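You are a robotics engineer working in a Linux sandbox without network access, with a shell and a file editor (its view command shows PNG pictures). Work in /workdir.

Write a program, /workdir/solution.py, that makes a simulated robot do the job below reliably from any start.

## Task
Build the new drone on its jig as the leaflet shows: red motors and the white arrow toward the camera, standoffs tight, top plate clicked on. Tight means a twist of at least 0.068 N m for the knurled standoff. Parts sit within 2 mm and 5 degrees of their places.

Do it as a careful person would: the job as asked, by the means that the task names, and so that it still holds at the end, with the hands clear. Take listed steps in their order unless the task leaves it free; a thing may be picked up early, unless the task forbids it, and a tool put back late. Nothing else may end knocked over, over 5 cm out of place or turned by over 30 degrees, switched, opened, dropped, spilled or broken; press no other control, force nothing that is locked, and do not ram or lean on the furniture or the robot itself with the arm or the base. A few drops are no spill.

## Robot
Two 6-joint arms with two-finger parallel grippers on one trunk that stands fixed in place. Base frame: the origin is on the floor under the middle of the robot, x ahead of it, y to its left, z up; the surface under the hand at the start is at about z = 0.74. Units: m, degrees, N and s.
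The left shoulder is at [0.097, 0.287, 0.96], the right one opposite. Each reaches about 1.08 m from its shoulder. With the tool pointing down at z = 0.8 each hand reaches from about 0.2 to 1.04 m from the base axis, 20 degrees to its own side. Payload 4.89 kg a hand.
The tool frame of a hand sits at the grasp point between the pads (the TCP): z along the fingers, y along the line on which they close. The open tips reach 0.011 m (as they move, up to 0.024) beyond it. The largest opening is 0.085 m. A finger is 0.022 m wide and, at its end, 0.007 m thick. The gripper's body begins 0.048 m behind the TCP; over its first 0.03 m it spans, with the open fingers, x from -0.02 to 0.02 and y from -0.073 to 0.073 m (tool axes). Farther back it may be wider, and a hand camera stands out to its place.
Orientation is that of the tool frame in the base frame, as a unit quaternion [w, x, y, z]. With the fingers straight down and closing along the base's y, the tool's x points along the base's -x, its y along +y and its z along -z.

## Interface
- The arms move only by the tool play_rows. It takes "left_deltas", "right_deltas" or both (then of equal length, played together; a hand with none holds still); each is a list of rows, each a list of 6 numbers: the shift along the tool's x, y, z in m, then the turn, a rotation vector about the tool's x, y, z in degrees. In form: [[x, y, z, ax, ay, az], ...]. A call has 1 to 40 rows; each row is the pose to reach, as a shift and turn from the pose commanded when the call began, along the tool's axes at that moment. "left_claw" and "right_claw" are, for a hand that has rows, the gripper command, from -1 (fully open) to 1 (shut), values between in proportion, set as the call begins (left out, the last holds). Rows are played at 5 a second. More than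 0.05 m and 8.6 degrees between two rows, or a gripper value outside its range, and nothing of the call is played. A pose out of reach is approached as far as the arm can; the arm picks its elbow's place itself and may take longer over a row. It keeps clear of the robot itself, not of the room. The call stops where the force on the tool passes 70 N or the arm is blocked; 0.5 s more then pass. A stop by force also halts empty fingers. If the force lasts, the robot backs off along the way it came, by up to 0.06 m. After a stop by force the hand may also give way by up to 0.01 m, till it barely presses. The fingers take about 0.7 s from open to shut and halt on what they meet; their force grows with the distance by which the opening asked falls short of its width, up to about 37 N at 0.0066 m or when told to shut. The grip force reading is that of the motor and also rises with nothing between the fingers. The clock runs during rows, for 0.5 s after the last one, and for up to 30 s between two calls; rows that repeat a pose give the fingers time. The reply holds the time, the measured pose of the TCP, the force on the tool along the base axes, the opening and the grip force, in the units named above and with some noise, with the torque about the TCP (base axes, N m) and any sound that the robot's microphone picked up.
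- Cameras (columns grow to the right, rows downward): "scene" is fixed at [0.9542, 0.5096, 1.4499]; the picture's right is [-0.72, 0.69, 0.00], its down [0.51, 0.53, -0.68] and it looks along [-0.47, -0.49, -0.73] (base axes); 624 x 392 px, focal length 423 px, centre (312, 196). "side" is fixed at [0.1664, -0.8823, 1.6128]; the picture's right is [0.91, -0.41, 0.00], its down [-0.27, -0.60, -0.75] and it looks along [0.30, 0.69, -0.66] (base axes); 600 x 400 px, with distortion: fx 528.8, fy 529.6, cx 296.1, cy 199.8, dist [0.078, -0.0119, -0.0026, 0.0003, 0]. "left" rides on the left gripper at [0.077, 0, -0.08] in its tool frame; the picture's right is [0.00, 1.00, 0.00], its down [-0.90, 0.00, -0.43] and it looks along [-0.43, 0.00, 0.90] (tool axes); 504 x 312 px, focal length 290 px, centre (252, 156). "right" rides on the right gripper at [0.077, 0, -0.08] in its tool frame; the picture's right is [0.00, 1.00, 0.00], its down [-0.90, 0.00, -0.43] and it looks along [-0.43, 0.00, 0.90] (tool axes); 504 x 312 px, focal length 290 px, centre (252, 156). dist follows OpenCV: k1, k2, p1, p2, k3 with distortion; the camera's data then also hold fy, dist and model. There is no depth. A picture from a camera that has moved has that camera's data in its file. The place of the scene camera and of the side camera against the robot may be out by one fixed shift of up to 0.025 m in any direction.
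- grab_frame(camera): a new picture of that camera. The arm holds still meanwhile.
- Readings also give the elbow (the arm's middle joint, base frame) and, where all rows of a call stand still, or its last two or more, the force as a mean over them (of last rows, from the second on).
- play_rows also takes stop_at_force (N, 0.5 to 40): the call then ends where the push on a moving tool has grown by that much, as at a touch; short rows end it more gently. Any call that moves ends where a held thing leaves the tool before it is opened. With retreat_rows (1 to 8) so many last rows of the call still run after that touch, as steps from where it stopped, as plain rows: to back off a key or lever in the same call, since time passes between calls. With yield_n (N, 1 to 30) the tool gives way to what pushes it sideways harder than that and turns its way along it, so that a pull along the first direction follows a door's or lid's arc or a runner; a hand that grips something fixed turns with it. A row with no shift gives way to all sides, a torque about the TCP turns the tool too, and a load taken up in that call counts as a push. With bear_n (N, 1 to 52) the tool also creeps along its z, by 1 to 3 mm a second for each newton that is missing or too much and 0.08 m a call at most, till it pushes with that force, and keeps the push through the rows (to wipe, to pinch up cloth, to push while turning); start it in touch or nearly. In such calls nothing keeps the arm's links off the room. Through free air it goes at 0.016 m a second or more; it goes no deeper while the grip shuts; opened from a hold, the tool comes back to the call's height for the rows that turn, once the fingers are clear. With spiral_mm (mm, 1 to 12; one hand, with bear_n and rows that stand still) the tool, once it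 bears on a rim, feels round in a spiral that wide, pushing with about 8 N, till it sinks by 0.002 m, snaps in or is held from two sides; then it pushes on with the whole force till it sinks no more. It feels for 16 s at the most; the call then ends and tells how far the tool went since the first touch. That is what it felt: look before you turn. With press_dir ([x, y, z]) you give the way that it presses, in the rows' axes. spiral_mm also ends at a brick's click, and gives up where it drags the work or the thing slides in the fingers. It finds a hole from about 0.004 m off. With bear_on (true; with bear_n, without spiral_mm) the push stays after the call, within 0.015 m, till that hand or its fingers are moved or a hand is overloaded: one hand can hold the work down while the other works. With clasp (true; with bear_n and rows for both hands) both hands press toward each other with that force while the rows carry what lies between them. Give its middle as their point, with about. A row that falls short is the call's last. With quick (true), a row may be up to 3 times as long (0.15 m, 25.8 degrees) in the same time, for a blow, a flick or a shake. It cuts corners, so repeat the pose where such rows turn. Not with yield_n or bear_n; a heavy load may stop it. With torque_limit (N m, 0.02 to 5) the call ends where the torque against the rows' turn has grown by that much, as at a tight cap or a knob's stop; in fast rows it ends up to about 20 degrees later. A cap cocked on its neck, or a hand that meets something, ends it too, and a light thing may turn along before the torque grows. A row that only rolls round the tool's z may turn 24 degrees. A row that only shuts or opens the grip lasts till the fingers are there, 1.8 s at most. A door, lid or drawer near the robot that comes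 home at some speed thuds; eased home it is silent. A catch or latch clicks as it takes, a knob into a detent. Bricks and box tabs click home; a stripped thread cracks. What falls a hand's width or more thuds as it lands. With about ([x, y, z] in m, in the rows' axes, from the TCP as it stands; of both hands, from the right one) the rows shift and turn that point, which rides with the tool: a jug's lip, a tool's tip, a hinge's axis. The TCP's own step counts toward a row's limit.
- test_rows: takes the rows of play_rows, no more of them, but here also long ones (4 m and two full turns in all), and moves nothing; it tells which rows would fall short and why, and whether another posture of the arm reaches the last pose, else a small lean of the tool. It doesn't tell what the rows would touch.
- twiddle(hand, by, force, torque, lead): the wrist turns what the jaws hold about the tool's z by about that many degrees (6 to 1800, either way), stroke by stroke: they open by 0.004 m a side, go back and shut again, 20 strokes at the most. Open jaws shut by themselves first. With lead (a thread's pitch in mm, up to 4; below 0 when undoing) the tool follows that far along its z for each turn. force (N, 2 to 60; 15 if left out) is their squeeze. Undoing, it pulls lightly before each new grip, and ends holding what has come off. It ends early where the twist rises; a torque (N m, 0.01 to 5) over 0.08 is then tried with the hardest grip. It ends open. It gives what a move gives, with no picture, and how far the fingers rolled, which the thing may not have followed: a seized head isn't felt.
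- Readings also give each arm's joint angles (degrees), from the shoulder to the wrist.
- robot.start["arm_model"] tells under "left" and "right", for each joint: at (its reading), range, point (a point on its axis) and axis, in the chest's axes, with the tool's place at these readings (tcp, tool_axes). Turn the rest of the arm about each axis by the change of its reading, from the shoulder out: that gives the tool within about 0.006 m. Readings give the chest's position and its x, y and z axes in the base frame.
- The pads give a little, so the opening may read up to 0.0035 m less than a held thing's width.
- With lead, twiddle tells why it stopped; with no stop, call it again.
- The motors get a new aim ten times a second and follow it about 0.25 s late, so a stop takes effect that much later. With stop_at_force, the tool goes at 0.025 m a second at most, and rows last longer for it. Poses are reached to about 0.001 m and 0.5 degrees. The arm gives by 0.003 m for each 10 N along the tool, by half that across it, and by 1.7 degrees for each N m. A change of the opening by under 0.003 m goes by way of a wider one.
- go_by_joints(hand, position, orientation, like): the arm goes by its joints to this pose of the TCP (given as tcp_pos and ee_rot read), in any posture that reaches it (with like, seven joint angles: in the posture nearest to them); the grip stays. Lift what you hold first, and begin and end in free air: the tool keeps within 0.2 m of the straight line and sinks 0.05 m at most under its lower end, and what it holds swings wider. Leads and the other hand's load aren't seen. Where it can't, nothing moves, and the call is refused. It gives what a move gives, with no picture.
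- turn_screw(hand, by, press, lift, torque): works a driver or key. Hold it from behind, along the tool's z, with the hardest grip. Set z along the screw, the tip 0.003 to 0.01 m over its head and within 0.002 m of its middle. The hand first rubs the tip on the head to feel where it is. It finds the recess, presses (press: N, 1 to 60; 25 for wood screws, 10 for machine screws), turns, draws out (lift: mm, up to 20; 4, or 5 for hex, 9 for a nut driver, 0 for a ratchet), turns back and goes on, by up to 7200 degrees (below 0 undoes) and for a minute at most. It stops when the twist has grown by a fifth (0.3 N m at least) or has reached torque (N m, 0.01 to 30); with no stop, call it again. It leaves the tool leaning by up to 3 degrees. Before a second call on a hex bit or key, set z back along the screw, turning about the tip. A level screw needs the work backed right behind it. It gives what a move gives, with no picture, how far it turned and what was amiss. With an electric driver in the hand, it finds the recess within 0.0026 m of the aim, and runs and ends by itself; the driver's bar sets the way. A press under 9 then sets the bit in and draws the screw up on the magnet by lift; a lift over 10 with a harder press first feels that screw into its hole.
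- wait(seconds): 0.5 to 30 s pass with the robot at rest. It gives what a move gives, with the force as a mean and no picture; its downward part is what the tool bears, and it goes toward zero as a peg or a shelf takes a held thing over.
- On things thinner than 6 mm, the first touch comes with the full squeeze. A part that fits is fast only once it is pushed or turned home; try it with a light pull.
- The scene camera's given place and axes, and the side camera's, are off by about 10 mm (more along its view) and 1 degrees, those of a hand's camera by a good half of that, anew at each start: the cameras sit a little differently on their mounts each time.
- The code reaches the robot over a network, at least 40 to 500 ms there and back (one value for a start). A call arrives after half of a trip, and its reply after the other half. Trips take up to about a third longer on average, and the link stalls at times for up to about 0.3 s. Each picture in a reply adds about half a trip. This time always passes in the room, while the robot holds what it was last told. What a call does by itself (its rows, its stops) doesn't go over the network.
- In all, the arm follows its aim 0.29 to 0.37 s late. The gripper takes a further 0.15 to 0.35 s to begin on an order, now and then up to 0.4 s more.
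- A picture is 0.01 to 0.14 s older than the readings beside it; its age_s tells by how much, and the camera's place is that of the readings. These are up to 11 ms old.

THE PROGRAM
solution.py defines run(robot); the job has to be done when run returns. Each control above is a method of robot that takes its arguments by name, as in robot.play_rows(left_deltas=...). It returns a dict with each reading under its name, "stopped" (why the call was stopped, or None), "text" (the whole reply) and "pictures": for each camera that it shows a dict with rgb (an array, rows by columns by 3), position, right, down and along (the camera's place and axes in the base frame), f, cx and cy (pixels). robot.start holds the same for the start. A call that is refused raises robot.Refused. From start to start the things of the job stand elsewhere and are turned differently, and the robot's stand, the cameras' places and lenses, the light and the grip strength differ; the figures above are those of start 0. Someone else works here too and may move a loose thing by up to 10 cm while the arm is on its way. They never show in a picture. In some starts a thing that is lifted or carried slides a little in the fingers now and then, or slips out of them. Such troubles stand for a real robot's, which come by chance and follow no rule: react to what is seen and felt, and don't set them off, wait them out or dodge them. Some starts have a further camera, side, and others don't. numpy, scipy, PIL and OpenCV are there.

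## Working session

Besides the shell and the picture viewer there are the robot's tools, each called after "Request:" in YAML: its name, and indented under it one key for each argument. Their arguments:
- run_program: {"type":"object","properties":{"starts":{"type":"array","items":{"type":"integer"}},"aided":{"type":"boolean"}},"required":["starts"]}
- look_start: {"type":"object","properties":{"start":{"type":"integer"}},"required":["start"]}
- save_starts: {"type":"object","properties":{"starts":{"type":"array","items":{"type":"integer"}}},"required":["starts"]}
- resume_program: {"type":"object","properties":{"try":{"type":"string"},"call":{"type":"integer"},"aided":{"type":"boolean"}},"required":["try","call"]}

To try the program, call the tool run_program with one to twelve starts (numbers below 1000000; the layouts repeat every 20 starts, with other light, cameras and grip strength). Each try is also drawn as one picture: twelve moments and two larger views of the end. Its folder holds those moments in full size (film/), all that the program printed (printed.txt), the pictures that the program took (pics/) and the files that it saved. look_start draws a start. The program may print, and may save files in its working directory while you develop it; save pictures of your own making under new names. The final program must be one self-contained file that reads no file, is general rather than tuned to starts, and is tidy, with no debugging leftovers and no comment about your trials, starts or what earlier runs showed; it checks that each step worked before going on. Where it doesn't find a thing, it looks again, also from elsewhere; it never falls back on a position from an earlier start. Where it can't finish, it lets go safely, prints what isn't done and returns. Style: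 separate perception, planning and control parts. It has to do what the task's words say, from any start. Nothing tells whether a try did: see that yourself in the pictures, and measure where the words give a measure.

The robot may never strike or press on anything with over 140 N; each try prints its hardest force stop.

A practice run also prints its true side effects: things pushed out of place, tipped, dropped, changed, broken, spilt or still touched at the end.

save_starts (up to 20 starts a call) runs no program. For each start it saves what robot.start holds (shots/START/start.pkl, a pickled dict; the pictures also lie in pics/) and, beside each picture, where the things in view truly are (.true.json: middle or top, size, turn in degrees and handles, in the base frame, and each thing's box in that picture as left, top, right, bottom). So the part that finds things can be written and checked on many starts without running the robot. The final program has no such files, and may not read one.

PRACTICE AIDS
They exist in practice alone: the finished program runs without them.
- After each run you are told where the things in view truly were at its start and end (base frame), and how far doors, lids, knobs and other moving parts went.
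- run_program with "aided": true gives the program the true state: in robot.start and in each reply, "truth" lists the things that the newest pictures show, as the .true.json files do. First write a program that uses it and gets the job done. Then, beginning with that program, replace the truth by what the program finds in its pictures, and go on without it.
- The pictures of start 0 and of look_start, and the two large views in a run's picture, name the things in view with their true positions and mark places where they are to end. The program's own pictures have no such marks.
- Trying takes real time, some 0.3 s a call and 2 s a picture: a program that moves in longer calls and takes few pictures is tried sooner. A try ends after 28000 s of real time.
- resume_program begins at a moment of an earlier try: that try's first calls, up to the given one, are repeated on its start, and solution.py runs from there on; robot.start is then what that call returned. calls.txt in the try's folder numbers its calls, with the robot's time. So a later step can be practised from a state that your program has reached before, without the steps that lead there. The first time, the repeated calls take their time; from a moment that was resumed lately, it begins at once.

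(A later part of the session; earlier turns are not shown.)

Request:
run_program:
  starts: [42,53,41]
  aided: true

```text
start 42: the simulator could not run this start; take another

start 53: the program ran to its end; ended at 9053 s after 1112 calls; force stops 0; side effects: none; picture: runs/021_start53/film.png
truly, at the start (base frame, m): bottom plate middle [0.795, 0.254, 0.752], turned 95.0 degrees; red motor arm middle [0.534, -0.209, 0.76], turned -155.0 degrees; red motor arm middle [0.829, 0.004, 0.76], turned 81.0 degrees; blue motor arm middle [0.487, 0.165, 0.76], turned -78.0 degrees; blue motor arm middle [0.822, -0.243, 0.76], turned 89.0 degrees; clamp plate middle [0.522, -0.112, 0.747], turned 108.0 degrees; flight controller middle [0.659, -0.316, 0.745], turned 35.0 degrees; knurled standoff middle [0.802, 0.142, 0.752], turned -64.0 degrees; knurled standoff middle [0.671, 0.154, 0.752], turned 177.0 degrees; knurled standoff middle [0.557, 0.134, 0.752], turned -143.0 degrees; knurled standoff middle [0.843, -0.162, 0.752], turned -150.0 degrees; top plate middle [0.738, -0.231, 0.751], turned -110.0 degrees; camera box middle [0.606, 0.325, 0.75], turned -85.0 degrees; brown flat box right front ear middle [0.558, 0.443, 0.741], turned to -0.0 degrees (shut 90.0, open 0.0); brown flat box right side middle [0.655, 0.443, 0.741], turned to -0.0 degrees (shut 90.0, open 0.0)
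truly, at the end (base frame, m): bottom plate middle [0.696, -0.05, 0.776], turned -90.0 degrees; red motor arm middle [0.649, -0.097, 0.787], turned -135.0 degrees; red motor arm middle [0.649, -0.003, 0.787], turned 135.0 degrees; blue motor arm middle [0.743, -0.097, 0.787], turned -45.0 degrees; blue motor arm middle [0.744, -0.003, 0.787], turned 45.0 degrees; clamp plate middle [0.697, -0.049, 0.779], turned 90.0 degrees; flight controller middle [0.659, -0.316, 0.745], turned 35.0 degrees; knurled standoff middle [0.802, 0.142, 0.752], turned -64.0 degrees; knurled standoff middle [0.671, 0.154, 0.752], turned 177.0 degrees; knurled standoff middle [0.557, 0.134, 0.752], turned -143.0 degrees; knurled standoff middle [0.717, -0.029, 0.786], turned 111.0 degrees; top plate middle [0.738, -0.231, 0.751], turned -110.0 degrees; brown flat box inner wall middle [0.503, 0.55, 0.741], turned to -0.0 degrees (shut 90.0, open 0.0); brown flat box wall top middle [0.531, 0.55, 0.741], turned to -0.0 degrees (shut 90.0, open 0.0); brown flat box front wall middle [0.559, 0.55, 0.741], turned to -0.0 degrees (shut 90.0, open 0.0); brown flat box right front ear middle [0.558, 0.443, 0.741], turned to -0.0 degrees (shut 90.0, open 0.0)
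truly, parts that move: brown flat box right front ear turns from 90 (shut) to 0 (open) degrees: -0 at the start, -0 to -0 on the way, -0 at the end; brown flat box right side turns from 90 (shut) to 0 (open) degrees: -0 at the start, -0 to -0 on the way, -0 at the end; brown flat box inner wall turns from 90 (shut) to 0 (open) degrees: -0 at the start, -0 to -0 on the way, -0 at the end; brown flat box wall top turns from 90 (shut) to 0 (open) degrees: -0 at the start, -0 to -0 on the way, -0 at the end; brown flat box front wall turns from 90 (shut) to 0 (open) degrees: -0 at the start, -0 to -0 on the way, -0 at the end; brown flat box right back ear turns from 90 (shut) to 0 (open) degrees: 0 at the start, 0 to 0 on the way, 0 at the end; brown flat box right lid wing turns from 90 (shut) to 0 (open) degrees: 0 at the start, 0 to 0 on the way, 0 at the end; brown flat box lid turns from 90 (shut) to 0 (open) degrees: 0 at the start, 0 to 0 on the way, 0 at the end

start 41: the program ran to its end; ended at 1154 s after 796 calls; force stops 0; side effects: none; picture: runs/021_start41/film.png
truly, at the start (base frame, m): bottom plate middle [0.336, 0.151, 0.752], turned -3.0 degrees; red motor arm middle [0.699, -0.37, 0.76], turned 87.0 degrees; red motor arm middle [0.644, 0.156, 0.76], turned -87.0 degrees; blue motor arm middle [0.364, 0.341, 0.76], turned -110.0 degrees; blue motor arm middle [0.625, -0.277, 0.76], turned -112.0 degrees; clamp plate middle [0.416, -0.329, 0.754], turned 127.0 degrees; flight controller middle [0.684, -0.139, 0.745], turned -68.0 degrees; knurled standoff middle [0.616, 0.271, 0.752], turned -124.0 degrees; knurled standoff middle [0.408, -0.098, 0.752], turned 178.0 degrees; knurled standoff middle [0.345, -0.098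, 0.752], turned 57.0 degrees; knurled standoff middle [0.526, 0.148, 0.752], turned -14.0 degrees; top plate middle [0.453, -0.219, 0.751], turned 156.0 degrees; drone leaflet middle [0.855, -0.081, 0.873], turned -84.0 degrees; camera box middle [0.456, 0.325, 0.75], turned -85.0 degrees; brown flat box right back ear middle [0.6, 0.444, 0.741], turned to 0.0 degrees (shut 90.0, open 0.0); brown flat box right side middle [0.505, 0.443, 0.741], turned to -0.0 degrees (shut 90.0, open 0.0)
truly, at the end (base frame, m): bottom plate middle [0.545, -0.05, 0.776], turned -90.0 degrees; red motor arm middle [0.498, -0.002, 0.787], turned 135.0 degrees; red motor arm middle [0.498, -0.098, 0.787], turned -134.0 degrees; blue motor arm middle [0.593, -0.003, 0.787], turned 45.0 degrees; blue motor arm middle [0.594, -0.097, 0.787], turned -44.0 degrees; clamp plate middle [0.546, -0.05, 0.779], turned 90.0 degrees; flight controller middle [0.684, -0.139, 0.745], turned -68.0 degrees; knurled standoff middle [0.567, -0.029, 0.786], turned -137.0 degrees; knurled standoff middle [0.408, -0.098, 0.752], turned 178.0 degrees; knurled standoff middle [0.345, -0.098, 0.752], turned 57.0 degrees; knurled standoff middle [0.526, 0.148, 0.752], turned -14.0 degrees; top plate middle [0.453, -0.219, 0.751], turned 156.0 degrees; brown flat box front wall middle [0.409, 0.55, 0.741], turned to -0.0 degrees (shut 90.0, open 0.0); brown flat box wall top middle [0.38, 0.55, 0.741], turned to -0.0 degrees (shut 90.0, open 0.0); brown flat box inner wall middle [0.353, 0.55, 0.741], turned to -0.0 degrees (shut 90.0, open 0.0); brown flat box right front ear middle [0.408, 0.443, 0.741], turned to -0.0 degrees (shut 90.0, open 0.0)
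truly, parts that move: brown flat box right back ear turns from 90 (shut) to 0 (open) degrees: 0 at the start, 0 to 0 on the way, 0 at the end; brown flat box right side turns from 90 (shut) to 0 (open) degrees: -0 at the start, -0 to -0 on the way, -0 at the end; brown flat box front wall turns from 90 (shut) to 0 (open) degrees: -0 at the start, -0 to -0 on the way, -0 at the end; brown flat box wall top turns from 90 (shut) to 0 (open) degrees: -0 at the start, -0 to -0 on the way, -0 at the end; brown flat box inner wall turns from 90 (shut) to 0 (open) degrees: -0 at the start, -0 to -0 on the way, -0 at the end; brown flat box right front ear turns from 90 (shut) to 0 (open) degrees: -0 at the start, -0 to -0 on the way, -0 at the end; brown flat box right lid wing turns from 90 (shut) to 0 (open) degrees: 0 at the start, 0 to 0 on the way, 0 at the end
```

```bash
cd /workdir; ls runs | tail -5; for s in 42 53 41; do echo == $s; grep -E '^X|^TIGHT|^TROUBLE|^END' runs/021_start$s/log.txt | sed 's/\] \[.*//' | cut -c1-230 | head -40; done; tail -3 runs/021_start42/log.txt | cut -c1-200
```

```text
019_start59
020_start42
021_start41
021_start42
021_start53
== 42
TROUBLE the standoff does not get tight
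TROUBLE the standoff does not get tight
TROUBLE the standoff does not get tight
TROUBLE the standoff does not get tight
TROUBLE the standoff does not get tight
TROUBLE the standoff does not get tight
TROUBLE the standoff does not get tight
TROUBLE the standoff does not get tight
TROUBLE the standoff does not get tight
TROUBLE the standoff does not get tight
TROUBLE the standoff does not get tight
TROUBLE the standoff does not get tight
TROUBLE the standoff does not get tight
TROUBLE the standoff does not get tight
TROUBLE the standoff does not get tight
TROUBLE the standoff does not get tight
TROUBLE the standoff does not get tight
TROUBLE the standoff does not get tight
== 53
TROUBLE the standoff does not get tight
TROUBLE the standoff does not get tight
TROUBLE the standoff does not get tight
TROUBLE the standoff does not get tight
TROUBLE the standoff does not get tight
TROUBLE the standoff does not get tight
TROUBLE the standoff does not get tight
TROUBLE the standoff does not get tight
TROUBLE the standoff does not get tight
TROUBLE the standoff does not get tight
TROUBLE the standoff does not get tight
TROUBLE the standoff does not get tight
TROUBLE the standoff does not get tight
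TROUBLE the standoff does not get tight
TROUBLE the standoff does not get tight
TROUBLE the standoff does not get tight
TROUBLE the standoff does not get tight
TIGHT 20
X free [(0.02, 60, False), (0.03, 60, False), (0.04, 60, False), (0.05, 60, False)]
X high zero 0.007+-0.005 yaw [111.0]
X high step 2 0.059+-0.007 g 26.6 w 10.0 yaw [111.0
X high step 5 0.058+-0.006 g 26.6 w 10.2 yaw [111.0
X high step 12 0.061+-0.008 g 27.4 w 9.8 yaw [111.0
X high limit rate 1.5 [(0.04, 5, True), (0.06, 8, True), (0.07, 10, True), (0.08, 11, True), (0.09, 13, True), (0.1, 14, True), (0.12, 60, False)] yaw [111.0]
X high limit rate 6 [(0.04, 6, True), (0.06, 8, True), (0.07, 10, True), (0.08, 12, True), (0.09, 13, True), (0.1, 15, True), (0.12, 60, False)] yaw [111.0]
X deep [ 0.62  0.18 -0.79][ 0.26  0.11 -0.04]
X deep zero 0.005+-0.004 yaw [111.0]
X deep step 2 0.062+-0.008 g 26.7 w 9.8 yaw [111.0
X deep step 5 0.061+-0.007 g 26.8 w 10.0 yaw [111.0
X deep step 12 0.055+-0.010 g 27.0 w 9.9 yaw [111.0
X deep limit rate 1.5 [(0.04, 1, True), (0.06, 22, True), (0.07, 23, True), (0.08, 24, True), (0.09, 24, True), (0.1, 26, True), (0.12, 39, False)] yaw [111.0]
X deep limit rate 6 [(0.04, 1, True), (0.06, 21, True), (0.07, 22, True), (0.08, 24, True), (0.09, 25, True), (0.1, 25, True), (0.12, 36, False)] yaw [111.0]
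END 7
== 41
TIGHT 1447.0
X free [(0.02, 60, False), (0.03, 60, False), (0.04, 60, False), (0.05, 60, False)]
X high zero -0.003+-0.004 yaw [-110.0]
X high step 2 0.082+-0.006 g 43.9 w 9.5 yaw [-119.0
X high step 5 0.099+-0.007 g 44.3 w 9.9 yaw [-125.0
X high step 12 0.100+-0.011 g 43.5 w 10.0 yaw [-130.0
X high limit rate 1.5 [(0.04, 0, True), (0.06, 1, True), (0.07, 6, True), (0.08, 7, True), (0.09, 8, True), (0.1, 9, True), (0.12, 10, True)] yaw [-129.0]
X high limit rate 6 [(0.04, 1, True), (0.06, 2, True), (0.07, 6, True), (0.08, 8, True), (0.09, 8, True), (0.1, 8, True), (0.12, 10, True)] yaw [-127.0]
X deep [0.17 0.18 0.28][-0.11  0.09  0.21]
X deep zero -0.000+-0.003 yaw [-127.0]
X deep step 2 0.090+-0.010 g 44.4 w 9.7 yaw [-131.0
X deep step 5 0.100+-0.009 g 43.6 w 9.6 yaw [-135.0
X deep step 12 0.098+-0.010 g 43.8 w 9.6 yaw [-139.0
X deep limit rate 1.5 [(0.04, 1, True), (0.06, 0, True), (0.07, 1, True), (0.08, 2, True), (0.09, 2, True), (0.1, 2, True), (0.12, 5, True)] yaw [-138.0]
X deep limit rate 6 [(0.04, 1, True), (0.06, 1, True), (0.07, 1, True), (0.08, 2, True), (0.09, 2, True), (0.1, 3, True), (0.12, 4, True)] yaw [-137.0]
END 7
  #727 9788s r twiddle {'by': 1800, 'force': 15, 'torque': 0.1, 'lead': 0.5} [716.8 -29.4 811.2] F [0.5, -0.6, -0.1] w15.8 g0 the twist at the wrist rose to the torque asked for  274.0
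  #728 9853s r twiddle {'by': 1800, 'force': 15, 'torque': 0.1, 'lead': 0.5} [716.6 -29.9 811.1] F [0.6, 0.4, 0.2] w15.8 g0   365.0
  #729 9912s r twiddle {'by': 1800, 'force': 15, 'torque': 0.1, 'lead': 0.5} [717.3 -29.  810.8] F [0.6, 0.5, 0.6] w15.8 g0 the twist at the wrist rose to the torque asked for  450.0
```

```bash
cd /workdir; for s in 53 41; do echo == $s; grep -A2 -E '^X (high|deep) step' runs/021_start$s/log.txt | grep -v '^  #' | grep -v '^--' | cut -c1-330; done; grep -E 'twiddle' runs/021_start53/log.txt | head -12 | awk '{print $2,$NF, ($0~/torque asked/)}' | tr '\n' ';'; echo; grep -E 'twiddle' runs/021_start42/log.txt | head -40 | awk '{print $2,$NF, ($0~/torque asked/)}' | tr '\n' ';'; echo; grep -E 'torque_limit' runs/021_start53/log.txt | sed -n '5,7p' | cut -c1-400; grep -c heard runs/021_start{41,42,53}/log.txt; grep heard runs/021_start{41,42,53}/log.txt | cut -c1-250 | head
```

```text
== 53
X high step 2 0.059+-0.007 g 26.6 w 10.0 yaw [111.0] [ 0.04  0.03  0.03  0.08  0.02  0.09  0.11  0.09  0.1   0.07  0.07  0.1   0.05  0.04 -0.03  0.    0.03  0.03  0.08  0.05  0.12  0.13  0.06  0.08  0.06  0.07  0.07  0.06  0.02  0.02]
X high step 5 0.058+-0.006 g 26.6 w 10.2 yaw [111.0] [0.04 0.06 0.08 0.09 0.02 0.02 0.04 0.08 0.08 0.12 0.06 0.03 0.05 0.04 0.11 0.08 0.06 0.04 0.01 0.06 0.11 0.08 0.01 0.02]
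X high step 12 0.061+-0.008 g 27.4 w 9.8 yaw [111.0] [ 0.11  0.05  0.07  0.08 -0.01  0.1   0.06  0.06  0.09  0.04  0.1   0.08  0.03  0.11  0.02  0.11  0.05 -0.02  0.06  0.02]
X deep step 2 0.062+-0.008 g 26.7 w 9.8 yaw [111.0] [ 0.07  0.03 -0.03  0.05  0.02  0.04  0.04  0.05  0.03  0.04  0.07  0.12  0.08  0.08  0.1   0.12  0.06  0.09  0.07  0.12]
X deep step 5 0.061+-0.007 g 26.8 w 10.0 yaw [111.0] [ 0.07  0.    0.03  0.07  0.11  0.14  0.09  0.07  0.05  0.05  0.05  0.04  0.07  0.11  0.08  0.03  0.05 -0.01 -0.01  0.05  0.08  0.08  0.1   0.06]
X deep step 12 0.055+-0.010 g 27.0 w 9.9 yaw [111.0] [-0.01  0.09  0.09  0.03  0.07  0.09 -0.02  0.03  0.12  0.02  0.09  0.08  0.01  0.07  0.1  -0.01  0.06  0.06 -0.02  0.08  0.12]
== 41
X high step 2 0.082+-0.006 g 43.9 w 9.5 yaw [-119.0] [0.09 0.06 0.11 0.07 0.09 0.05 0.08 0.06 0.03 0.01 0.05 0.08 0.08 0.16 0.07 0.16 0.16 0.1  0.11 0.09 0.08 0.12 0.05 0.05 0.07 0.07 0.06 0.06 0.08 0.12]
X high step 5 0.099+-0.007 g 44.3 w 9.9 yaw [-125.0] [0.14 0.16 0.12 0.08 0.06 0.09 0.11 0.16 0.11 0.1  0.06 0.06 0.1  0.14 0.11 0.08 0.1  0.07 0.11 0.14 0.11 0.11 0.05 0.01]
X high step 12 0.100+-0.011 g 43.5 w 10.0 yaw [-130.0] [0.12 0.07 0.1  0.15 0.01 0.16 0.09 0.04 0.11 0.11 0.1  0.09 0.08 0.23 0.04 0.07 0.1  0.09 0.17 0.06]
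X deep step 2 0.090+-0.010 g 44.4 w 9.7 yaw [-131.0] [0.16 0.16 0.14 0.14 0.12 0.1  0.13 0.05 0.06 0.08 0.09 0.05 0.   0.04 0.03 0.04 0.12 0.06 0.12 0.11]
X deep step 5 0.100+-0.009 g 43.6 w 9.6 yaw [-135.0] [0.15 0.15 0.13 0.09 0.04 0.02 0.04 0.13 0.14 0.16 0.1  0.12 0.1  0.05 0.05 0.1  0.15 0.16 0.15 0.11 0.09 0.02 0.04 0.1 ]
X deep step 12 0.098+-0.010 g 43.8 w 9.6 yaw [-139.0] [0.19 0.08 0.05 0.16 0.09 0.02 0.12 0.1  0.03 0.14 0.13 0.06 0.15 0.06 0.09 0.11 0.11 0.05 0.15 0.11 0.06]
472s 1070.0 0;533s 540.0 0;596s 520.0 0;675s 398.0 0;738s 461.0 0;809s 880.0 0;896s 890.0 0;981s 598.0 0;1049s 811.0 0;1137s 777.0 0;1218s 509.0 0;1298s 722.0 1;
561s 1070.0 0;611s 464.0 1;684s 450.0 1;713s 130.0 1;782s 540.0 1;835s 320.0 1;912s 500.0 0;946s 380.0 1;1005s 310.0 1;1043s 201.0 1;1081s 179.0 1;1144s 860.0 0;1231s 739.0 1;1269s 149.0 1;1309s 165.0 1;1371s 830.0 0;1435s 436.0 0;1497s 189.0 1;1536s 149.0 1;1573s 150.0 1;1610s 159.0 1;1648s 160.0 1;1687s 150.0 1;1725s 149.0 1;1764s 165.0 1;1806s 281.0 1;1870s 890.0 0;1947s 615.0 0;2007s 640.0 0;2098s 890.0 0;2163s 428.0 1;2217s 359.0 1;2300s 902.0 1;2340s 305.0 1;2408s 683.0 1;2479s 680.0 0;2532s 170.0 1;2584s 411.0 1;2647s 840.0 0;2700s 463.0 1;
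  #797 8597s r rows40 {'torque_limit': 0.04} [717.4 -29.4 812.6] F [-1.0, 0.8, 0.4] w9.5 g27 stopped in row 5 (right): the torque grew by the amount asked; the commanded pose is now the measured one  
  #804 8606s r rows40 {'torque_limit': 0.06} [717.2 -30.1 812.7] F [-0.4, -0.1, -0.7] w9.7 g27 stopped in row 7 (right): the torque grew by the amount asked; the commanded pose is now the measured one  
  #811 8617s r rows40 {'torque_limit': 0.07} [717.3 -29.1 813.1] F [0.0, -0.1, 0.1] w9.7 g27 stopped in row 8 (right): the torque grew by the amount asked; the commanded pose is now the measured one  
runs/021_start41/log.txt:0
runs/021_start42/log.txt:0
runs/021_start53/log.txt:0
```

```bash
cd /workdir
grep -n -E 'TROUBLE|found|TAKE|measure standoff|CHECKPOINT' runs/019_start58/log.txt | tail -32 | cut -c1-190 | uniq -c -f1 | head -24; sed -n 91,281p src/a_geometry.py
```

```text
      1 476:measure standoff [-208.03  -67.97   -0.03][-0.03  0.   -0.  ] -> True [-208.19  -68.06   -0.01][-0.03 -0.   -0.  ] [0.96, 0.98, 0.96]
      1 477:TAKE right standoff [-208.19  -68.06   -0.01][-0.03 -0.   -0.  ] grip [-0.  0. 39.][180.   0. 180.] to [21.91 20.82 33.5 ][40.08  0.    0.  ]
      1 521:measure standoff [21.91 20.82 33.5 ][40.08  0.    0.  ] -> True [21.38 20.73 33.5 ][40.08  0.   -0.  ] [0.87, 0.9, 0.88]
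      1 525:CHECKPOINT 392 step
      1 532:measure standoff [129.66 -34.1   -0.02][-0.03 -0.    0.  ] -> True [129.07 -34.24   0.01][-0.03 -0.    0.  ] [0.91, 0.91, 0.88]
      1 533:TAKE right standoff [129.07 -34.24   0.01][-0.03 -0.    0.  ] grip [-0.  0. 39.][180.   0. 180.] to [-20.51  21.13  33.5 ][-40.49   0.     0.  ]
      1 595:measure standoff [-20.51  21.13  33.5 ][-40.49   0.     0.  ] -> True [-20.77  21.34  33.5 ][-40.49  -0.    -0.  ] [0.96, 0.91, 0.85]
      1 599:CHECKPOINT 446 step
      1 607:measure standoff [-65. 150.   0.][-0.03  0.    0.  ] -> True [-65.58 149.83  -0.01][-0.03 -0.    0.  ] [0.88, 0.87, 0.88]
      1 608:TAKE left standoff [-65.58 149.83  -0.01][-0.03 -0.    0.  ] grip [-0.  0. 39.][180.   0. 180.] to [-20.63 -20.75  33.5 ][39.48  0.    0.  ]
      1 668:measure standoff [-20.63 -20.75  33.5 ][39.48  0.    0.  ] -> True [-21.09 -20.72  33.53][39.48  0.    0.  ] [0.73, 0.73, 0.74]
      1 672:CHECKPOINT 499 step
     20 673:TROUBLE there is no way to grip the standoff
class Block:
    """An upright prism with rounded corners, of which all shapes are made.

    edges names the edges that pictures show well: t the top rim, b the bottom rim, v the
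    upright ones, c creases too (not only outlines). tone is the colour of its top.
    """

    def __init__(self, x, y, length, width, z0, z1, r=0.0, yaw=0.0, bevel=0.0, edges="tbv", tone=None):
        self.pose = frame((x, y, 0), yaw)
        self.half = np.array([length, width]) / 2
        self.z0, self.z1, self.r, self.bevel, self.edges, self.tone = z0, z1, r, bevel, edges, tone

    def local(self, points):
        return (points - self.pose[:3, 3]) @ self.pose[:3, :3]

    def flat_distance(self, xy):
        q = np.abs(xy) - (self.half - self.r)
        return np.linalg.norm(np.maximum(q, 0), axis=-1) + np.minimum(q.max(-1), 0) - self.r

    def distance(self, points):
        p = self.local(points)
        flat = self.flat_distance(p[..., :2])
        high = np.maximum(self.z0 - p[..., 2], p[..., 2] - self.z1)
        return np.hypot(np.maximum(flat, 0), np.maximum(high, 0)) + np.minimum(np.maximum(flat, high), 0)

    def hides(self, points, eye, margin):
        """Which of the lines from the points to the eye pass within the margin of the block."""
        p, ray = self.local(points), self.local(eye) - self.local(points)
        ray = np.where(np.abs(ray) < 1e-6, 1e-6, ray)
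        a = (np.r_[-self.half, self.z0] - margin - p) / ray
        b = (np.r_[self.half, self.z1] + margin - p) / ray
        enter, leave = np.maximum(np.minimum(a, b).max(1), 0), np.minimum(np.maximum(a, b).min(1), 1)
        hit = enter < leave
        if self.r > 0 and hit.any():
            along = enter[hit, None] + (leave - enter)[hit, None] * np.linspace(0, 1, 7)
            passing = p[hit, None, :2] + along[..., None] * ray[hit, None, :2]
            hit[hit] = self.flat_distance(passing).min(1) < margin
        return hit

    def outline(self, spacing):
        """Points on the outline at z = 0 and its outward normals there."""
        points, normals = [], []
        core = self.half - self.r
        for side in range(4):
            out = np.array([np.cos(side * np.pi / 2), np.sin(side * np.pi / 2), 0])
            along = np.cross(UP, out)
            depth, reach = core[side % 2], core[1 - side % 2]
            for share in spread(2 * reach, spacing):
                points.append(out * (depth + self.r) + along * reach * (2 * share - 1))
                normals.append(out)
            for share in spread(self.r * np.pi / 2, min(spacing, self.r) if self.r > 0.9 else spacing):
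                normals.append(out * np.cos(share * np.pi / 2) + along * np.sin(share * np.pi / 2))
                points.append(out * depth + along * reach + normals[-1] * self.r)
        return apply(self.pose, points), np.array(normals) @ self.pose[:3, :3].T

    def skin(self, spacing):
        """Points all over the surface."""
        xs, ys, zs = (np.linspace(low, high, int((high - low) / spacing) + 2)
                      for low, high in zip([*-self.half, self.z0], [*self.half, self.z1]))
        grid = np.array(list(itertools.product(xs, ys)))
        core = np.clip(grid, self.r - self.half, self.half - self.r)
        rim = (self.flat_distance(grid) > -1e-6)[:, None]
        grid = np.where(rim & (self.r > 0), core + unit(grid - core) * self.r, grid)
        layers = [np.c_[layer, np.full(len(layer), z)] for z in zs for layer in [grid if z in (zs[0], zs[-1]) else grid[rim[:, 0]]]]
        return apply(self.pose, np.vstack(layers))

    def edge_samples(self, spacing):
        """Rows of: core point, the two faces' normals, radius, crease flag, way to the twin rim."""
        points, normals = self.outline(spacing)
        crease, thick = "c" in self.edges, self.z1 - self.z0
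        rows = []
        for p, n in zip(points, normals):
            if "t" in self.edges:
                rows.append([*(p - n * self.bevel + UP * (self.z1 - self.bevel)), *UP, *n, self.bevel, crease, -thick])
            if "b" in self.edges:
                rows.append([*(p + UP * self.z0), *-UP, *n, 0, False, thick])
        if "v" in self.edges:
            for (sx, sy), share in itertools.product(CORNERS, spread(thick - self.bevel, spacing)):
                core = apply(self.pose, [*((self.half - self.r) * (sx, sy)), self.z0 + share * (thick - self.bevel)])
                rows.append([*core, *self.pose[:3, 0] * sx, *self.pose[:3, 1] * sy, self.r, crease and self.r < 1, 0])
        return np.array(rows, float).reshape(-1, 12)


CORNERS = [(1, 1), (-1, 1), (-1, -1), (1, -1)]


def spread(length, spacing):
    count = int(round(length / spacing + 0.013))
    return (np.arange(count) + 0.5) / max(count, 1)


def disc(x, y, diameter, z0, z1, **looks):
    return Block(x, y, diameter, diameter, z0, z1, r=diameter / 2, **looks)


def ring(x, y, diameter, z):
    """A round hole or mark in a level face."""
    angles = np.linspace(0, 2 * np.pi, int(np.clip(diameter * 3.3, 10, 20)), endpoint=False)
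    out = np.c_[np.cos(angles), np.sin(angles), 0 * angles]
    return mark_rows(np.array([x, y, z]) + out * diameter / 2, out)


def painted(corners, z, spacing=1.0):
    """A polygon drawn on a level face."""
    corners = np.c_[corners, np.full(len(corners), z)]
    points, normals = [], []
    for a, b in zip(corners, np.roll(corners, -1, 0)):
        for share in spread(np.linalg.norm(b - a), spacing):
            points.append(a + (b - a) * share)
            normals.append(unit(np.cross(b - a, UP)))
    return mark_rows(np.array(points), np.array(normals))


def mark_rows(points, normals):
    return np.array([[*p, *UP, *n, 0, 2, 0] for p, n in zip(points, normals)], float)


class Shape:
    """A rigid thing: blocks, and the holes and marks on them."""

    def __init__(self, name, blocks, marks=(), spacing=1.5, skin_spacing=4):
        self.name, self.blocks = name, blocks
        rows, owners = [], []
        for number, block in enumerate(blocks):
            own = block.edge_samples(spacing)
            on_edge = own[:, :3] + unit(own[:, 3:6] + own[:, 6:9]) * own[:, 9:10] + own[:, 6:9] * 0.7
            for other in blocks:
                if other is not block and len(own):
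                    keep = other.distance(on_edge + own[:, 3:6] * -0.2) > 0.1
                    own, on_edge = own[keep], on_edge[keep]
            rows.append(own)
            owners += [number] * len(own)
        for number, mark in enumerate(marks):
            rows.append(mark)
            owners += [len(blocks) + number] * len(mark)
        self.rows, self.owner = np.vstack(rows), np.array(owners)
        self.skin = np.vstack([block.skin(skin_spacing) for block in blocks])
        low, high = self.skin.min(0), self.skin.max(0)
        self.middle, self.radius = (low + high) / 2, np.linalg.norm(high - low) / 2
        self.bounds = Block(*self.middle[:2], *(high - low)[:2] + 1, low[2], high[2])

    def distance(self, points):
        return np.min([block.distance(points) for block in self.blocks], axis=0)

    def hides(self, points, eye, margin):
        hidden = self.bounds.hides(points, eye, margin)
        if hidden.any():
            hidden[hidden] = np.any([block.hides(points[hidden], eye, margin) for block in self.blocks], axis=0)
        return hidden

    def hides_own(self, points, owners, eye):
        hidden = np.zeros(len(points), bool)
        for number, block in enumerate(self.blocks):
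            hidden |= block.hides(points, eye, -0.05) & (owners != number)
        return hidden

    def edges_from(self, eye):
        """All edge samples as seen from an eye: points, tangents, outward normals, shown or not."""
        core, face_a, face_b, radius, kind = (self.rows[:, s] for s in (np.s_[:3], np.s_[3:6], np.s_[6:9], np.s_[9:10], 10))
        points = core
        for _ in range(2):
            sight = unit(eye - points)
            a, b = dot(face_a, sight), dot(face_b, sight)
            outline = (a > 0) != (b > 0)
            out = unit(np.where(outline[:, None], face_a * np.abs(b)[:, None] + face_b * np.abs(a)[:, None], face_a + face_b))
            points = core + out * radius
        shown = np.where(kind == 2, a > 0.3, outline | ((kind == 1) & (a > 0) & (b > 0)))
        out = np.where((outline & (kind != 2))[:, None], out, face_b)
        return points, np.cross(face_a, face_b), out, shown


class Thing:
    """A shape at a pose in the base frame. trouble counts, for each grip, how often it failed on this thing."""

    def __init__(self, shape, pose):
        self.shape, self.pose = shape, pose
        self.trouble = collections.Counter()

    @property
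    def middle(self):
        return apply(self.pose, self.shape.middle)

    def distance(self, points):
        return self.shape.distance(apply(inverse(self.pose), points))


def support_height(point, things, table):
    """The height of the level surface under a point."""
    tops = [thing.pose[2, 3] + block.z1 for thing in things for block in thing.shape.blocks
            if block.flat_distance(block.local(apply(inverse(thing.pose), point))[:2]) < 0]
    return max(tops, default=table)
```

```bash
cd /workdir; cat src/b_parts.py; cat src/c_kin.py
```

```text
class Kind:
    """How a sort of thing is told: a coloured patch on it, and the turn after which it looks the same."""

    def __init__(self, shape, count, colour, anchor, areas, period):
        self.shape, self.count, self.colour, self.areas, self.period = shape, count, colour, areas, period
        self.anchor = np.array(anchor, float)

    def turns(self, leaning):
        leans = [(p, r) for p in range(-24, 25, 8) for r in range(-24, 25, 8) if 0 < np.hypot(p, r) < 28] if leaning else [(0, 0)]
        return Rotation.from_euler("ZYX", [(yaw, *lean) for yaw in range(0, self.period, 4) for lean in leans], degrees=True).as_matrix()


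KINDS = {kind.shape: kind for kind in (
    Kind(CAMERA_BOX, 0, "orange", (0, 0, 17), (1500, 5000), 90),
    Kind(TOP, 1, "lime", (0, 0, 20), (300, 1500), 180),
    Kind(BOTTOM, 1, "lime", (-56.5, 0, 19), (200, 1300), 360),
    Kind(RED_ARM, 2, "red", (MOTOR, 0, 18), (250, 1500), 360),
    Kind(BLUE_ARM, 2, "blue", (MOTOR, 0, 18), (250, 1500), 360),
    Kind(CLAMP_PLATE, 1, "purple", (0, 0, 3), (1200, 4000), 90),
    Kind(CONTROLLER, 1, "white", (-0.5, 0, 10.6), (85, 260), 360),
    Kind(STANDOFF, 4, "brass", (0, 0, 12), (35, 450), 360))}


def anchors(kind, views, table):
    """Where the kind's coloured patches are, best first, by crossing the lines of sight of several views."""
    height = table + kind.anchor[2]
    sights = [(view, point, unit(point - view.camera[:3, 3])) for view in views
              for point in spots(view, kind.colour, height, *kind.areas)]
    found = []
    for view, point, ray in sights:
        options = point + np.arange(-7, 40, 1.5)[:, None] * ray / ray[2]
        support = -0.004 * np.abs(options[:, 2] - height)
        for other in views:
            misses = [np.linalg.norm(np.cross(options - p, r), axis=1) for v, p, r in sights if v is other and v is not view]
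            if misses:
                support += robust(np.min(misses, axis=0), 5)
        found.append((support.max(), options[support.argmax()]))
    kept = []
    for _, point in sorted(found, key=lambda entry: -entry[0]):
        if all(np.linalg.norm(point - other) > 7 for other in kept):
            kept.append(point)
    return kept


def best_views(point, views, count=3):
    """The views that show the point nearest and most centrally."""
    def rank(view):
        return np.linalg.norm(point - view.camera[:3, 3]) * (1 + np.abs(view.project(point) - view.centre).max() / 400)
    return sorted((view for view in views if view.shows(point[None], border=8)[0]), key=rank)[:count]


def likely_poses(kind, turns, anchor, views, table):
    """The best two of the poses that put the kind's patch at the anchor, by a quick look at the top edges."""
    places = anchor - turns @ kind.anchor
    rims = kind.shape.rows[kind.shape.rows[:, 5] > 0.5]
    rims = rims[::max(1, len(rims) // 90)]
    points = (rims[:, :3] + rims[:, 6:9] * rims[:, 9:10]) @ turns.transpose(0, 2, 1) + places[:, None]
    tangents = np.cross(UP, rims[:, 6:9]) @ turns.transpose(0, 2, 1)
    total, seen = np.zeros(len(turns)), np.zeros(len(turns))
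    for view in views:
        pixels = view.project(points)
        along = view.project(points + tangents) - pixels
        sector = np.round(np.arctan2(-along[..., 0], along[..., 1]) * 8 / np.pi).astype(int) % 8
        inside = ((pixels > 0) & (pixels < view.size - 1)).all(-1)
        column, row = np.moveaxis(np.round(np.where(inside[..., None], pixels, 0)).astype(int), -1, 0)
        total += (view.edge_maps[sector, row, column] * inside).sum(1) / 255
        seen += inside.sum(1)
    scores = total / (seen + 20) - 0.02 * np.maximum(table - 3 - points[..., 2].min(1), 0)
    poses = []
    for index in np.argsort(-scores)[:60]:
        pose = frame(places[index])
        pose[:3, :3] = turns[index]
        if scores[index] > 0.3 and len(poses) < 2 and all(gap(pose, other)[1] > 13 for other in poses):
            poses.append(pose)
    return poses


def first_guesses(kind, anchor, views, table, fixed):
    """Poses worth trying for a patch: level ones first, then leaning or lying ones."""
    if kind.shape is STANDOFF:
        ground = np.r_[anchor[:2], support_height(anchor, fixed, table)]
        yield frame(ground)
        lying = [frame(ground + UP * 5, yaw, 90) @ frame(-kind.anchor) for yaw in range(0, 180, 15)]
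        yield max(lying, key=lambda pose: agreement(STANDOFF, pose, views)[0])
    else:
        for leaning in (False, True):
            yield from likely_poses(kind, kind.turns(leaning), anchor, views, table)


def refine(shape, pose, views, reaches, others=()):
    """fit_pose for a part at rest. A standoff is too small to show a lean."""
    if shape is STANDOFF:
        return fit_pose(shape, pose, views, reaches, others, (9, 9, 0.1, 0.01, 0.01, 15 if tilt_of(pose) > 45 else 0.01))
    return fit_pose(shape, pose, views, reaches, others, (9, 9, 4, 5, 5, 9))


def brass_share(pose, views):
    """How much of a standoff's length at this pose has its colour."""
    axis = apply(pose, [(0, 0, z) for z in range(3, 22, 2)])
    shown = [(view, np.round(view.project(axis[view.shows(axis)])).astype(int)) for view in views]
    return np.concatenate([colour_mask(view, "brass")[p[:, 1], p[:, 0]] for view, p in shown] + [[0]]).mean()


def rated(shape, pose, views, others):
    """The thing at this pose, with a score for how well the views bear it out."""
    thing = Thing(shape, pose)
    thing.score, count = agreement(shape, pose, views, others)
    thing.score *= min(1, count / 30, brass_share(pose, views) / 0.6 if shape is STANDOFF else 1)
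    return thing


def thing_at(kind, anchor, views, table, fixed):
    """The thing of this kind that best explains an anchor, or None."""
    views, best = best_views(anchor, views), None
    for pose in first_guesses(kind, anchor, views, table, fixed) if views else ():
        thing = rated(kind.shape, refine(kind.shape, pose, views, (5, 3, 2, 2), fixed), views, fixed)
        if thing.score > 0.4:
            thing = rated(kind.shape, refine(kind.shape, thing.pose, views, (3, 2, 2), fixed), views, fixed)
        resting = -8 < apply(thing.pose, kind.shape.skin)[:, 2].min() - table < 32
        if resting and np.linalg.norm((apply(thing.pose, kind.anchor) - anchor) * (1, 1, 0.5)) < 16:
            best = thing if thing.score > (best.score if best else 0.45) else best
        if best and best.score > 0.76:
            break
    return best


def find_things(kinds, views, table, fixed, known):
    """Things of these kinds other than the fixed and the known ones, the clearest first."""
    def unclaimed(point, things):
        return all(thing.distance(point) > 3 for thing in things)

    found, kept = [], []
    for kind in kinds:
        for anchor in anchors(kind, views, table):
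            solid = [thing for thing in fixed if kind.shape is not STANDOFF or thing.shape.name == "leaflet"]
            if all(thing.distance(anchor) > 1 for thing in solid) and unclaimed(anchor, known + [t for t in found if t.score > 0.6]):
                found += filter(None, [thing_at(kind, anchor, views, table, fixed)])
    for thing in sorted(found, key=lambda t: -t.score + 0.3 * (t.shape is STANDOFF)):
        if unclaimed(apply(thing.pose, KINDS[thing.shape].anchor), kept):
            kept.append(thing)
    return kept


# ======================================================================================
# Planning
# ======================================================================================
DOWN = frame(pitch=180)


class Kinematics:
    """An arm's joints, from the model that the robot gives."""

    def __init__(self, model, readings, tool):
        chest, axes = np.array(readings["chest position"]), np.array(readings["chest axes"])
        used = np.linalg.norm(model["axis"], axis=1) > 0.5
        self.rest, self.limits = np.array(model["at"])[used], np.array(model["range"])[used]
        self.points = (np.array(model["point"])[used] @ axes + chest) * 1000
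        self.axes = unit(np.array(model["axis"])[used] @ axes)
        self.tool = tool

    def forward(self, joints):
        """The tool's pose, and a point and the direction of each joint's axis."""
        chain, points, axes = np.eye(4), [], []
        for point, axis, change in zip(self.points, self.axes, np.radians(joints - self.rest)):
            points.append(apply(chain, point))
            axes.append(chain[:3, :3] @ axis)
            step = np.eye(4)
            step[:3, :3] = cv2.Rodrigues(axis * change)[0]
            step[:3, 3] = point - step[:3, :3] @ point
            chain = chain @ step
        return chain @ self.tool, np.array(points), np.array(axes)

    def solve(self, pose, margin=0.0):
        """The joint angles that reach the pose in the arm's usual posture, or None."""
        def bearing(tool):
            return np.degrees(np.arctan2(*(tool[:2, 3] - self.points[0, :2])[::-1]))

        joints, swing = self.rest.copy(), wrap(bearing(pose) - bearing(self.tool))
        joints[0] += swing * self.axes[0, 2]
        joints[-1] += wrap(yaw_of(pose) - yaw_of(self.tool) - swing) * self.axes[-1, 2]
        for _ in range(25):
            tool, points, axes = self.forward(joints)
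            error = np.r_[(pose - tool)[:3, 3] / 300, cv2.Rodrigues(pose[:3, :3] @ tool[:3, :3].T)[0].ravel()]
            if np.abs(error).max() < 1e-4:
                joints[-1] = wrap(joints[-1])
                inside = (joints > self.limits[:, 0] + margin) & (joints < self.limits[:, 1] - margin)
                return joints if inside.all() else None
            slopes = np.c_[np.cross(axes, tool[:3, 3] - points) / 300, axes].T
            step = np.linalg.solve(slopes.T @ slopes + 1e-5 * np.eye(6), slopes.T @ error)
            joints += np.degrees(step * min(1, 0.4 / np.abs(step).max()))
        return None

    def path(self, waypoints, step):
        """Rows along straight lines between the waypoints, within the limits of one row."""
        poses = []
        for a, b in zip(waypoints, waypoints[1:]):
            if max(gap(a, b)) < 1e-3:
                continue
            start, end = self.solve(a, -3), self.solve(b, -3)
            if start is None or end is None:
                raise Trouble("a pose is out of the arm's reach")
            shares = np.linspace(0, 1, 13)
            turning = [a] + [self.forward(start + (end - start) * share)[0] for share in shares[1:-1]] + [b]
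            turn = max(gap(p, q)[1] for p, q in zip(turning, turning[1:])) * 12
            count = int(max(1, np.ceil(gap(a, b)[0] / step), np.ceil(turn / 8.3)))
            for share in np.arange(1, count + 1) / count:
                pose = self.forward(start + (end - start) * share)[0] if share < 1 else b.copy()
                pose[:3, 3] = a[:3, 3] + (b - a)[:3, 3] * share
                poses.append(pose)
        return poses or list(waypoints[-1:])


def looking_at(point, distance, yaw, slant, mount=NOMINAL_MOUNT):
    """The tool pose whose camera sees the point from this distance, slant degrees off plumb."""
    tool = frame(yaw=yaw) @ frame(pitch=25.5 - slant) @ DOWN
    camera = tool @ mount
    return shifted(tool, np.asarray(point) - distance * camera[:3, 2] - camera[:3, 3])
```

```bash
cd /workdir; grep -n 'def tighten' -A14 src/d_control.py; sed -n '673,$p' runs/019_start58/log.txt | grep -v '^TROUBLE there\|^RECOVER' | cut -c1-200 | head -12; grep -n -E 'found standoff|TROUBLE the st|SLID' runs/019_start58/log.txt | cut -c1-200; cat dev/t11.py
```

```text
108:    def tighten(self):
109-        """Screws down the standoff between the fingers till the twist is reached twice running. Returns the angle turned."""
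110-        turned = 0
111-        while turned < 3600:
112-            reply = self.link.call("twiddle", hand=self.side, by=1800, force=15, torque=TWIST, lead=THREAD_PITCH)
113-            rolled, stop = abs(reply["fingers rolled"]), reply["stopped"] or ""
114-            turned += max(rolled, 20)
115-            if "torque asked for" in stop and rolled < 15:
116-                return turned
117-            if "on nothing" in stop:
118-                raise Trouble("the standoff has left the fingers")
119-        raise Trouble("the standoff does not get tight")
120-
121-    def view(self):
122-        picture = self.link.call("grab_frame", camera=self.side)["pictures"][self.side]
STEP 9 False cpu 13
  #500 1139s l rows24  [ 412.6  487.9 1046.6] F [-0.3, 0.5, 0.7] w85.4 g0   
  #501 1140s l rows1  [ 400.4  517.6 1049.1] F [0.2, 0.4, 0.4] w85.4 g0   
END 9
63:found standoff [-203.17 -120.85    0.05][-0.03 -0.    0.  ] 0.92
64:found standoff [-68.75  28.18   7.83][-0.03 -0.    0.  ] 0.91
65:found standoff [129.66 -34.1   -0.02][-0.03 -0.    0.  ] 0.91
66:found standoff [-208.03  -67.97   -0.03][-0.03  0.   -0.  ] 0.80
391:follow standoff SLID pin [ -3.1   0.5  -1.1   0.  -10.9   0. ] 0.69 free [ -3.2   0.5  -1.    0.  -11.    0. ] 0.81 
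# offline planning on true layouts
from off import *
job0=ck(16,0,356); J0=job0.scene.jig
N={'bottom plate':(BOTTOM,90),'red motor arm':(RED_ARM,0),'blue motor arm':(BLUE_ARM,0),'clamp plate':(CLAMP_PLATE,0),'flight controller':(CONTROLLER,90),'top plate':(TOP,90),'knurled standoff':(STANDOFF,0)}
LX=float(os.environ.get("LX",30))
def scene_of(i):
    T=truth(i); J=frame(np.array([x for x in T if x['name']=='camera box'][0]['centre'])*1000+[90,-375,-10])
    sc=copy.copy(job0.scene); sc.jig=J; sc.table=740.; sc.last_seen={}; sc.built=[]; sc.loose=[]
    sc.fixed=[Thing(t.shape,shifted(J@inverse(J0)@t.pose,(LX*(t.shape.name=="leaflet"),0,0))) for t in job0.scene.fixed]
    for t in T:
        if t['name'] in N:
            sh,dy=N[t['name']]; R=frame(yaw=t['yaw']+dy,pitch=90 if sh is STANDOFF and t.get('tilt',0)>45 else 0)
            p=shifted(R,np.array(t['centre'])*1000-apply(R,sh.middle))
            if t.get('tilt',0)<2 and p[2,3]<742: p[2,3]=740
            sc.loose.append(Thing(sh,p))
    return sc
if __name__=='__main__':
  hands=list(job0.hands.values())
  for i in map(int,sys.argv[1:]):
    sc=scene_of(i); out=[]; t0=time.time()
    def shift(th,goals):
        m=plan_shift(sc,hands,th,goals,lies(th) and getattr(th,'moved',0))
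        if m: out.append('[shift %s %s]'%(th.shape.name[:4],m.hand.side[0])); th.pose=m.goal if tilt_of(m.goal)>45 else level(m.goal,740); th.moved=1
        return m
    for st in STEPS:
        for k in range(8):
            goals=st.goals(sc); parts=[t for t in sc.loose if t.shape is st.shape]
            if not parts: out.append('NONE'); break
            if any(shift(t,[None]) for t in sc.loose if t not in parts and sc.over_the_jig(t)): continue
            S=[p for p in parts if not lies(p)]; m=best_move(sc,hands,S,GRIPS[st.shape],goals)
            if m is None:
                if any(shift(t,goals if t in parts else [None]) for t in (in_the_way(sc,hands,S,goals) if S else [])+parts): continue
                out.append('FAIL '+st.shape.name); break
            out.append('%s%s%d/%d'%(st.shape.name[:2],m.hand.side[0].upper(),*[room(p@m.grip.pose,m.grip.width+SPREAD,sc.things(m.thing),740) for p in (m.thing.pose,m.goal)]))
            sc.loose.remove(m.thing); m.thing.pose=m.goal; sc.built.append(m.thing); break
    print(i,'%.0fs'%(time.time()-t0),' '.join(out),flush=True)
```

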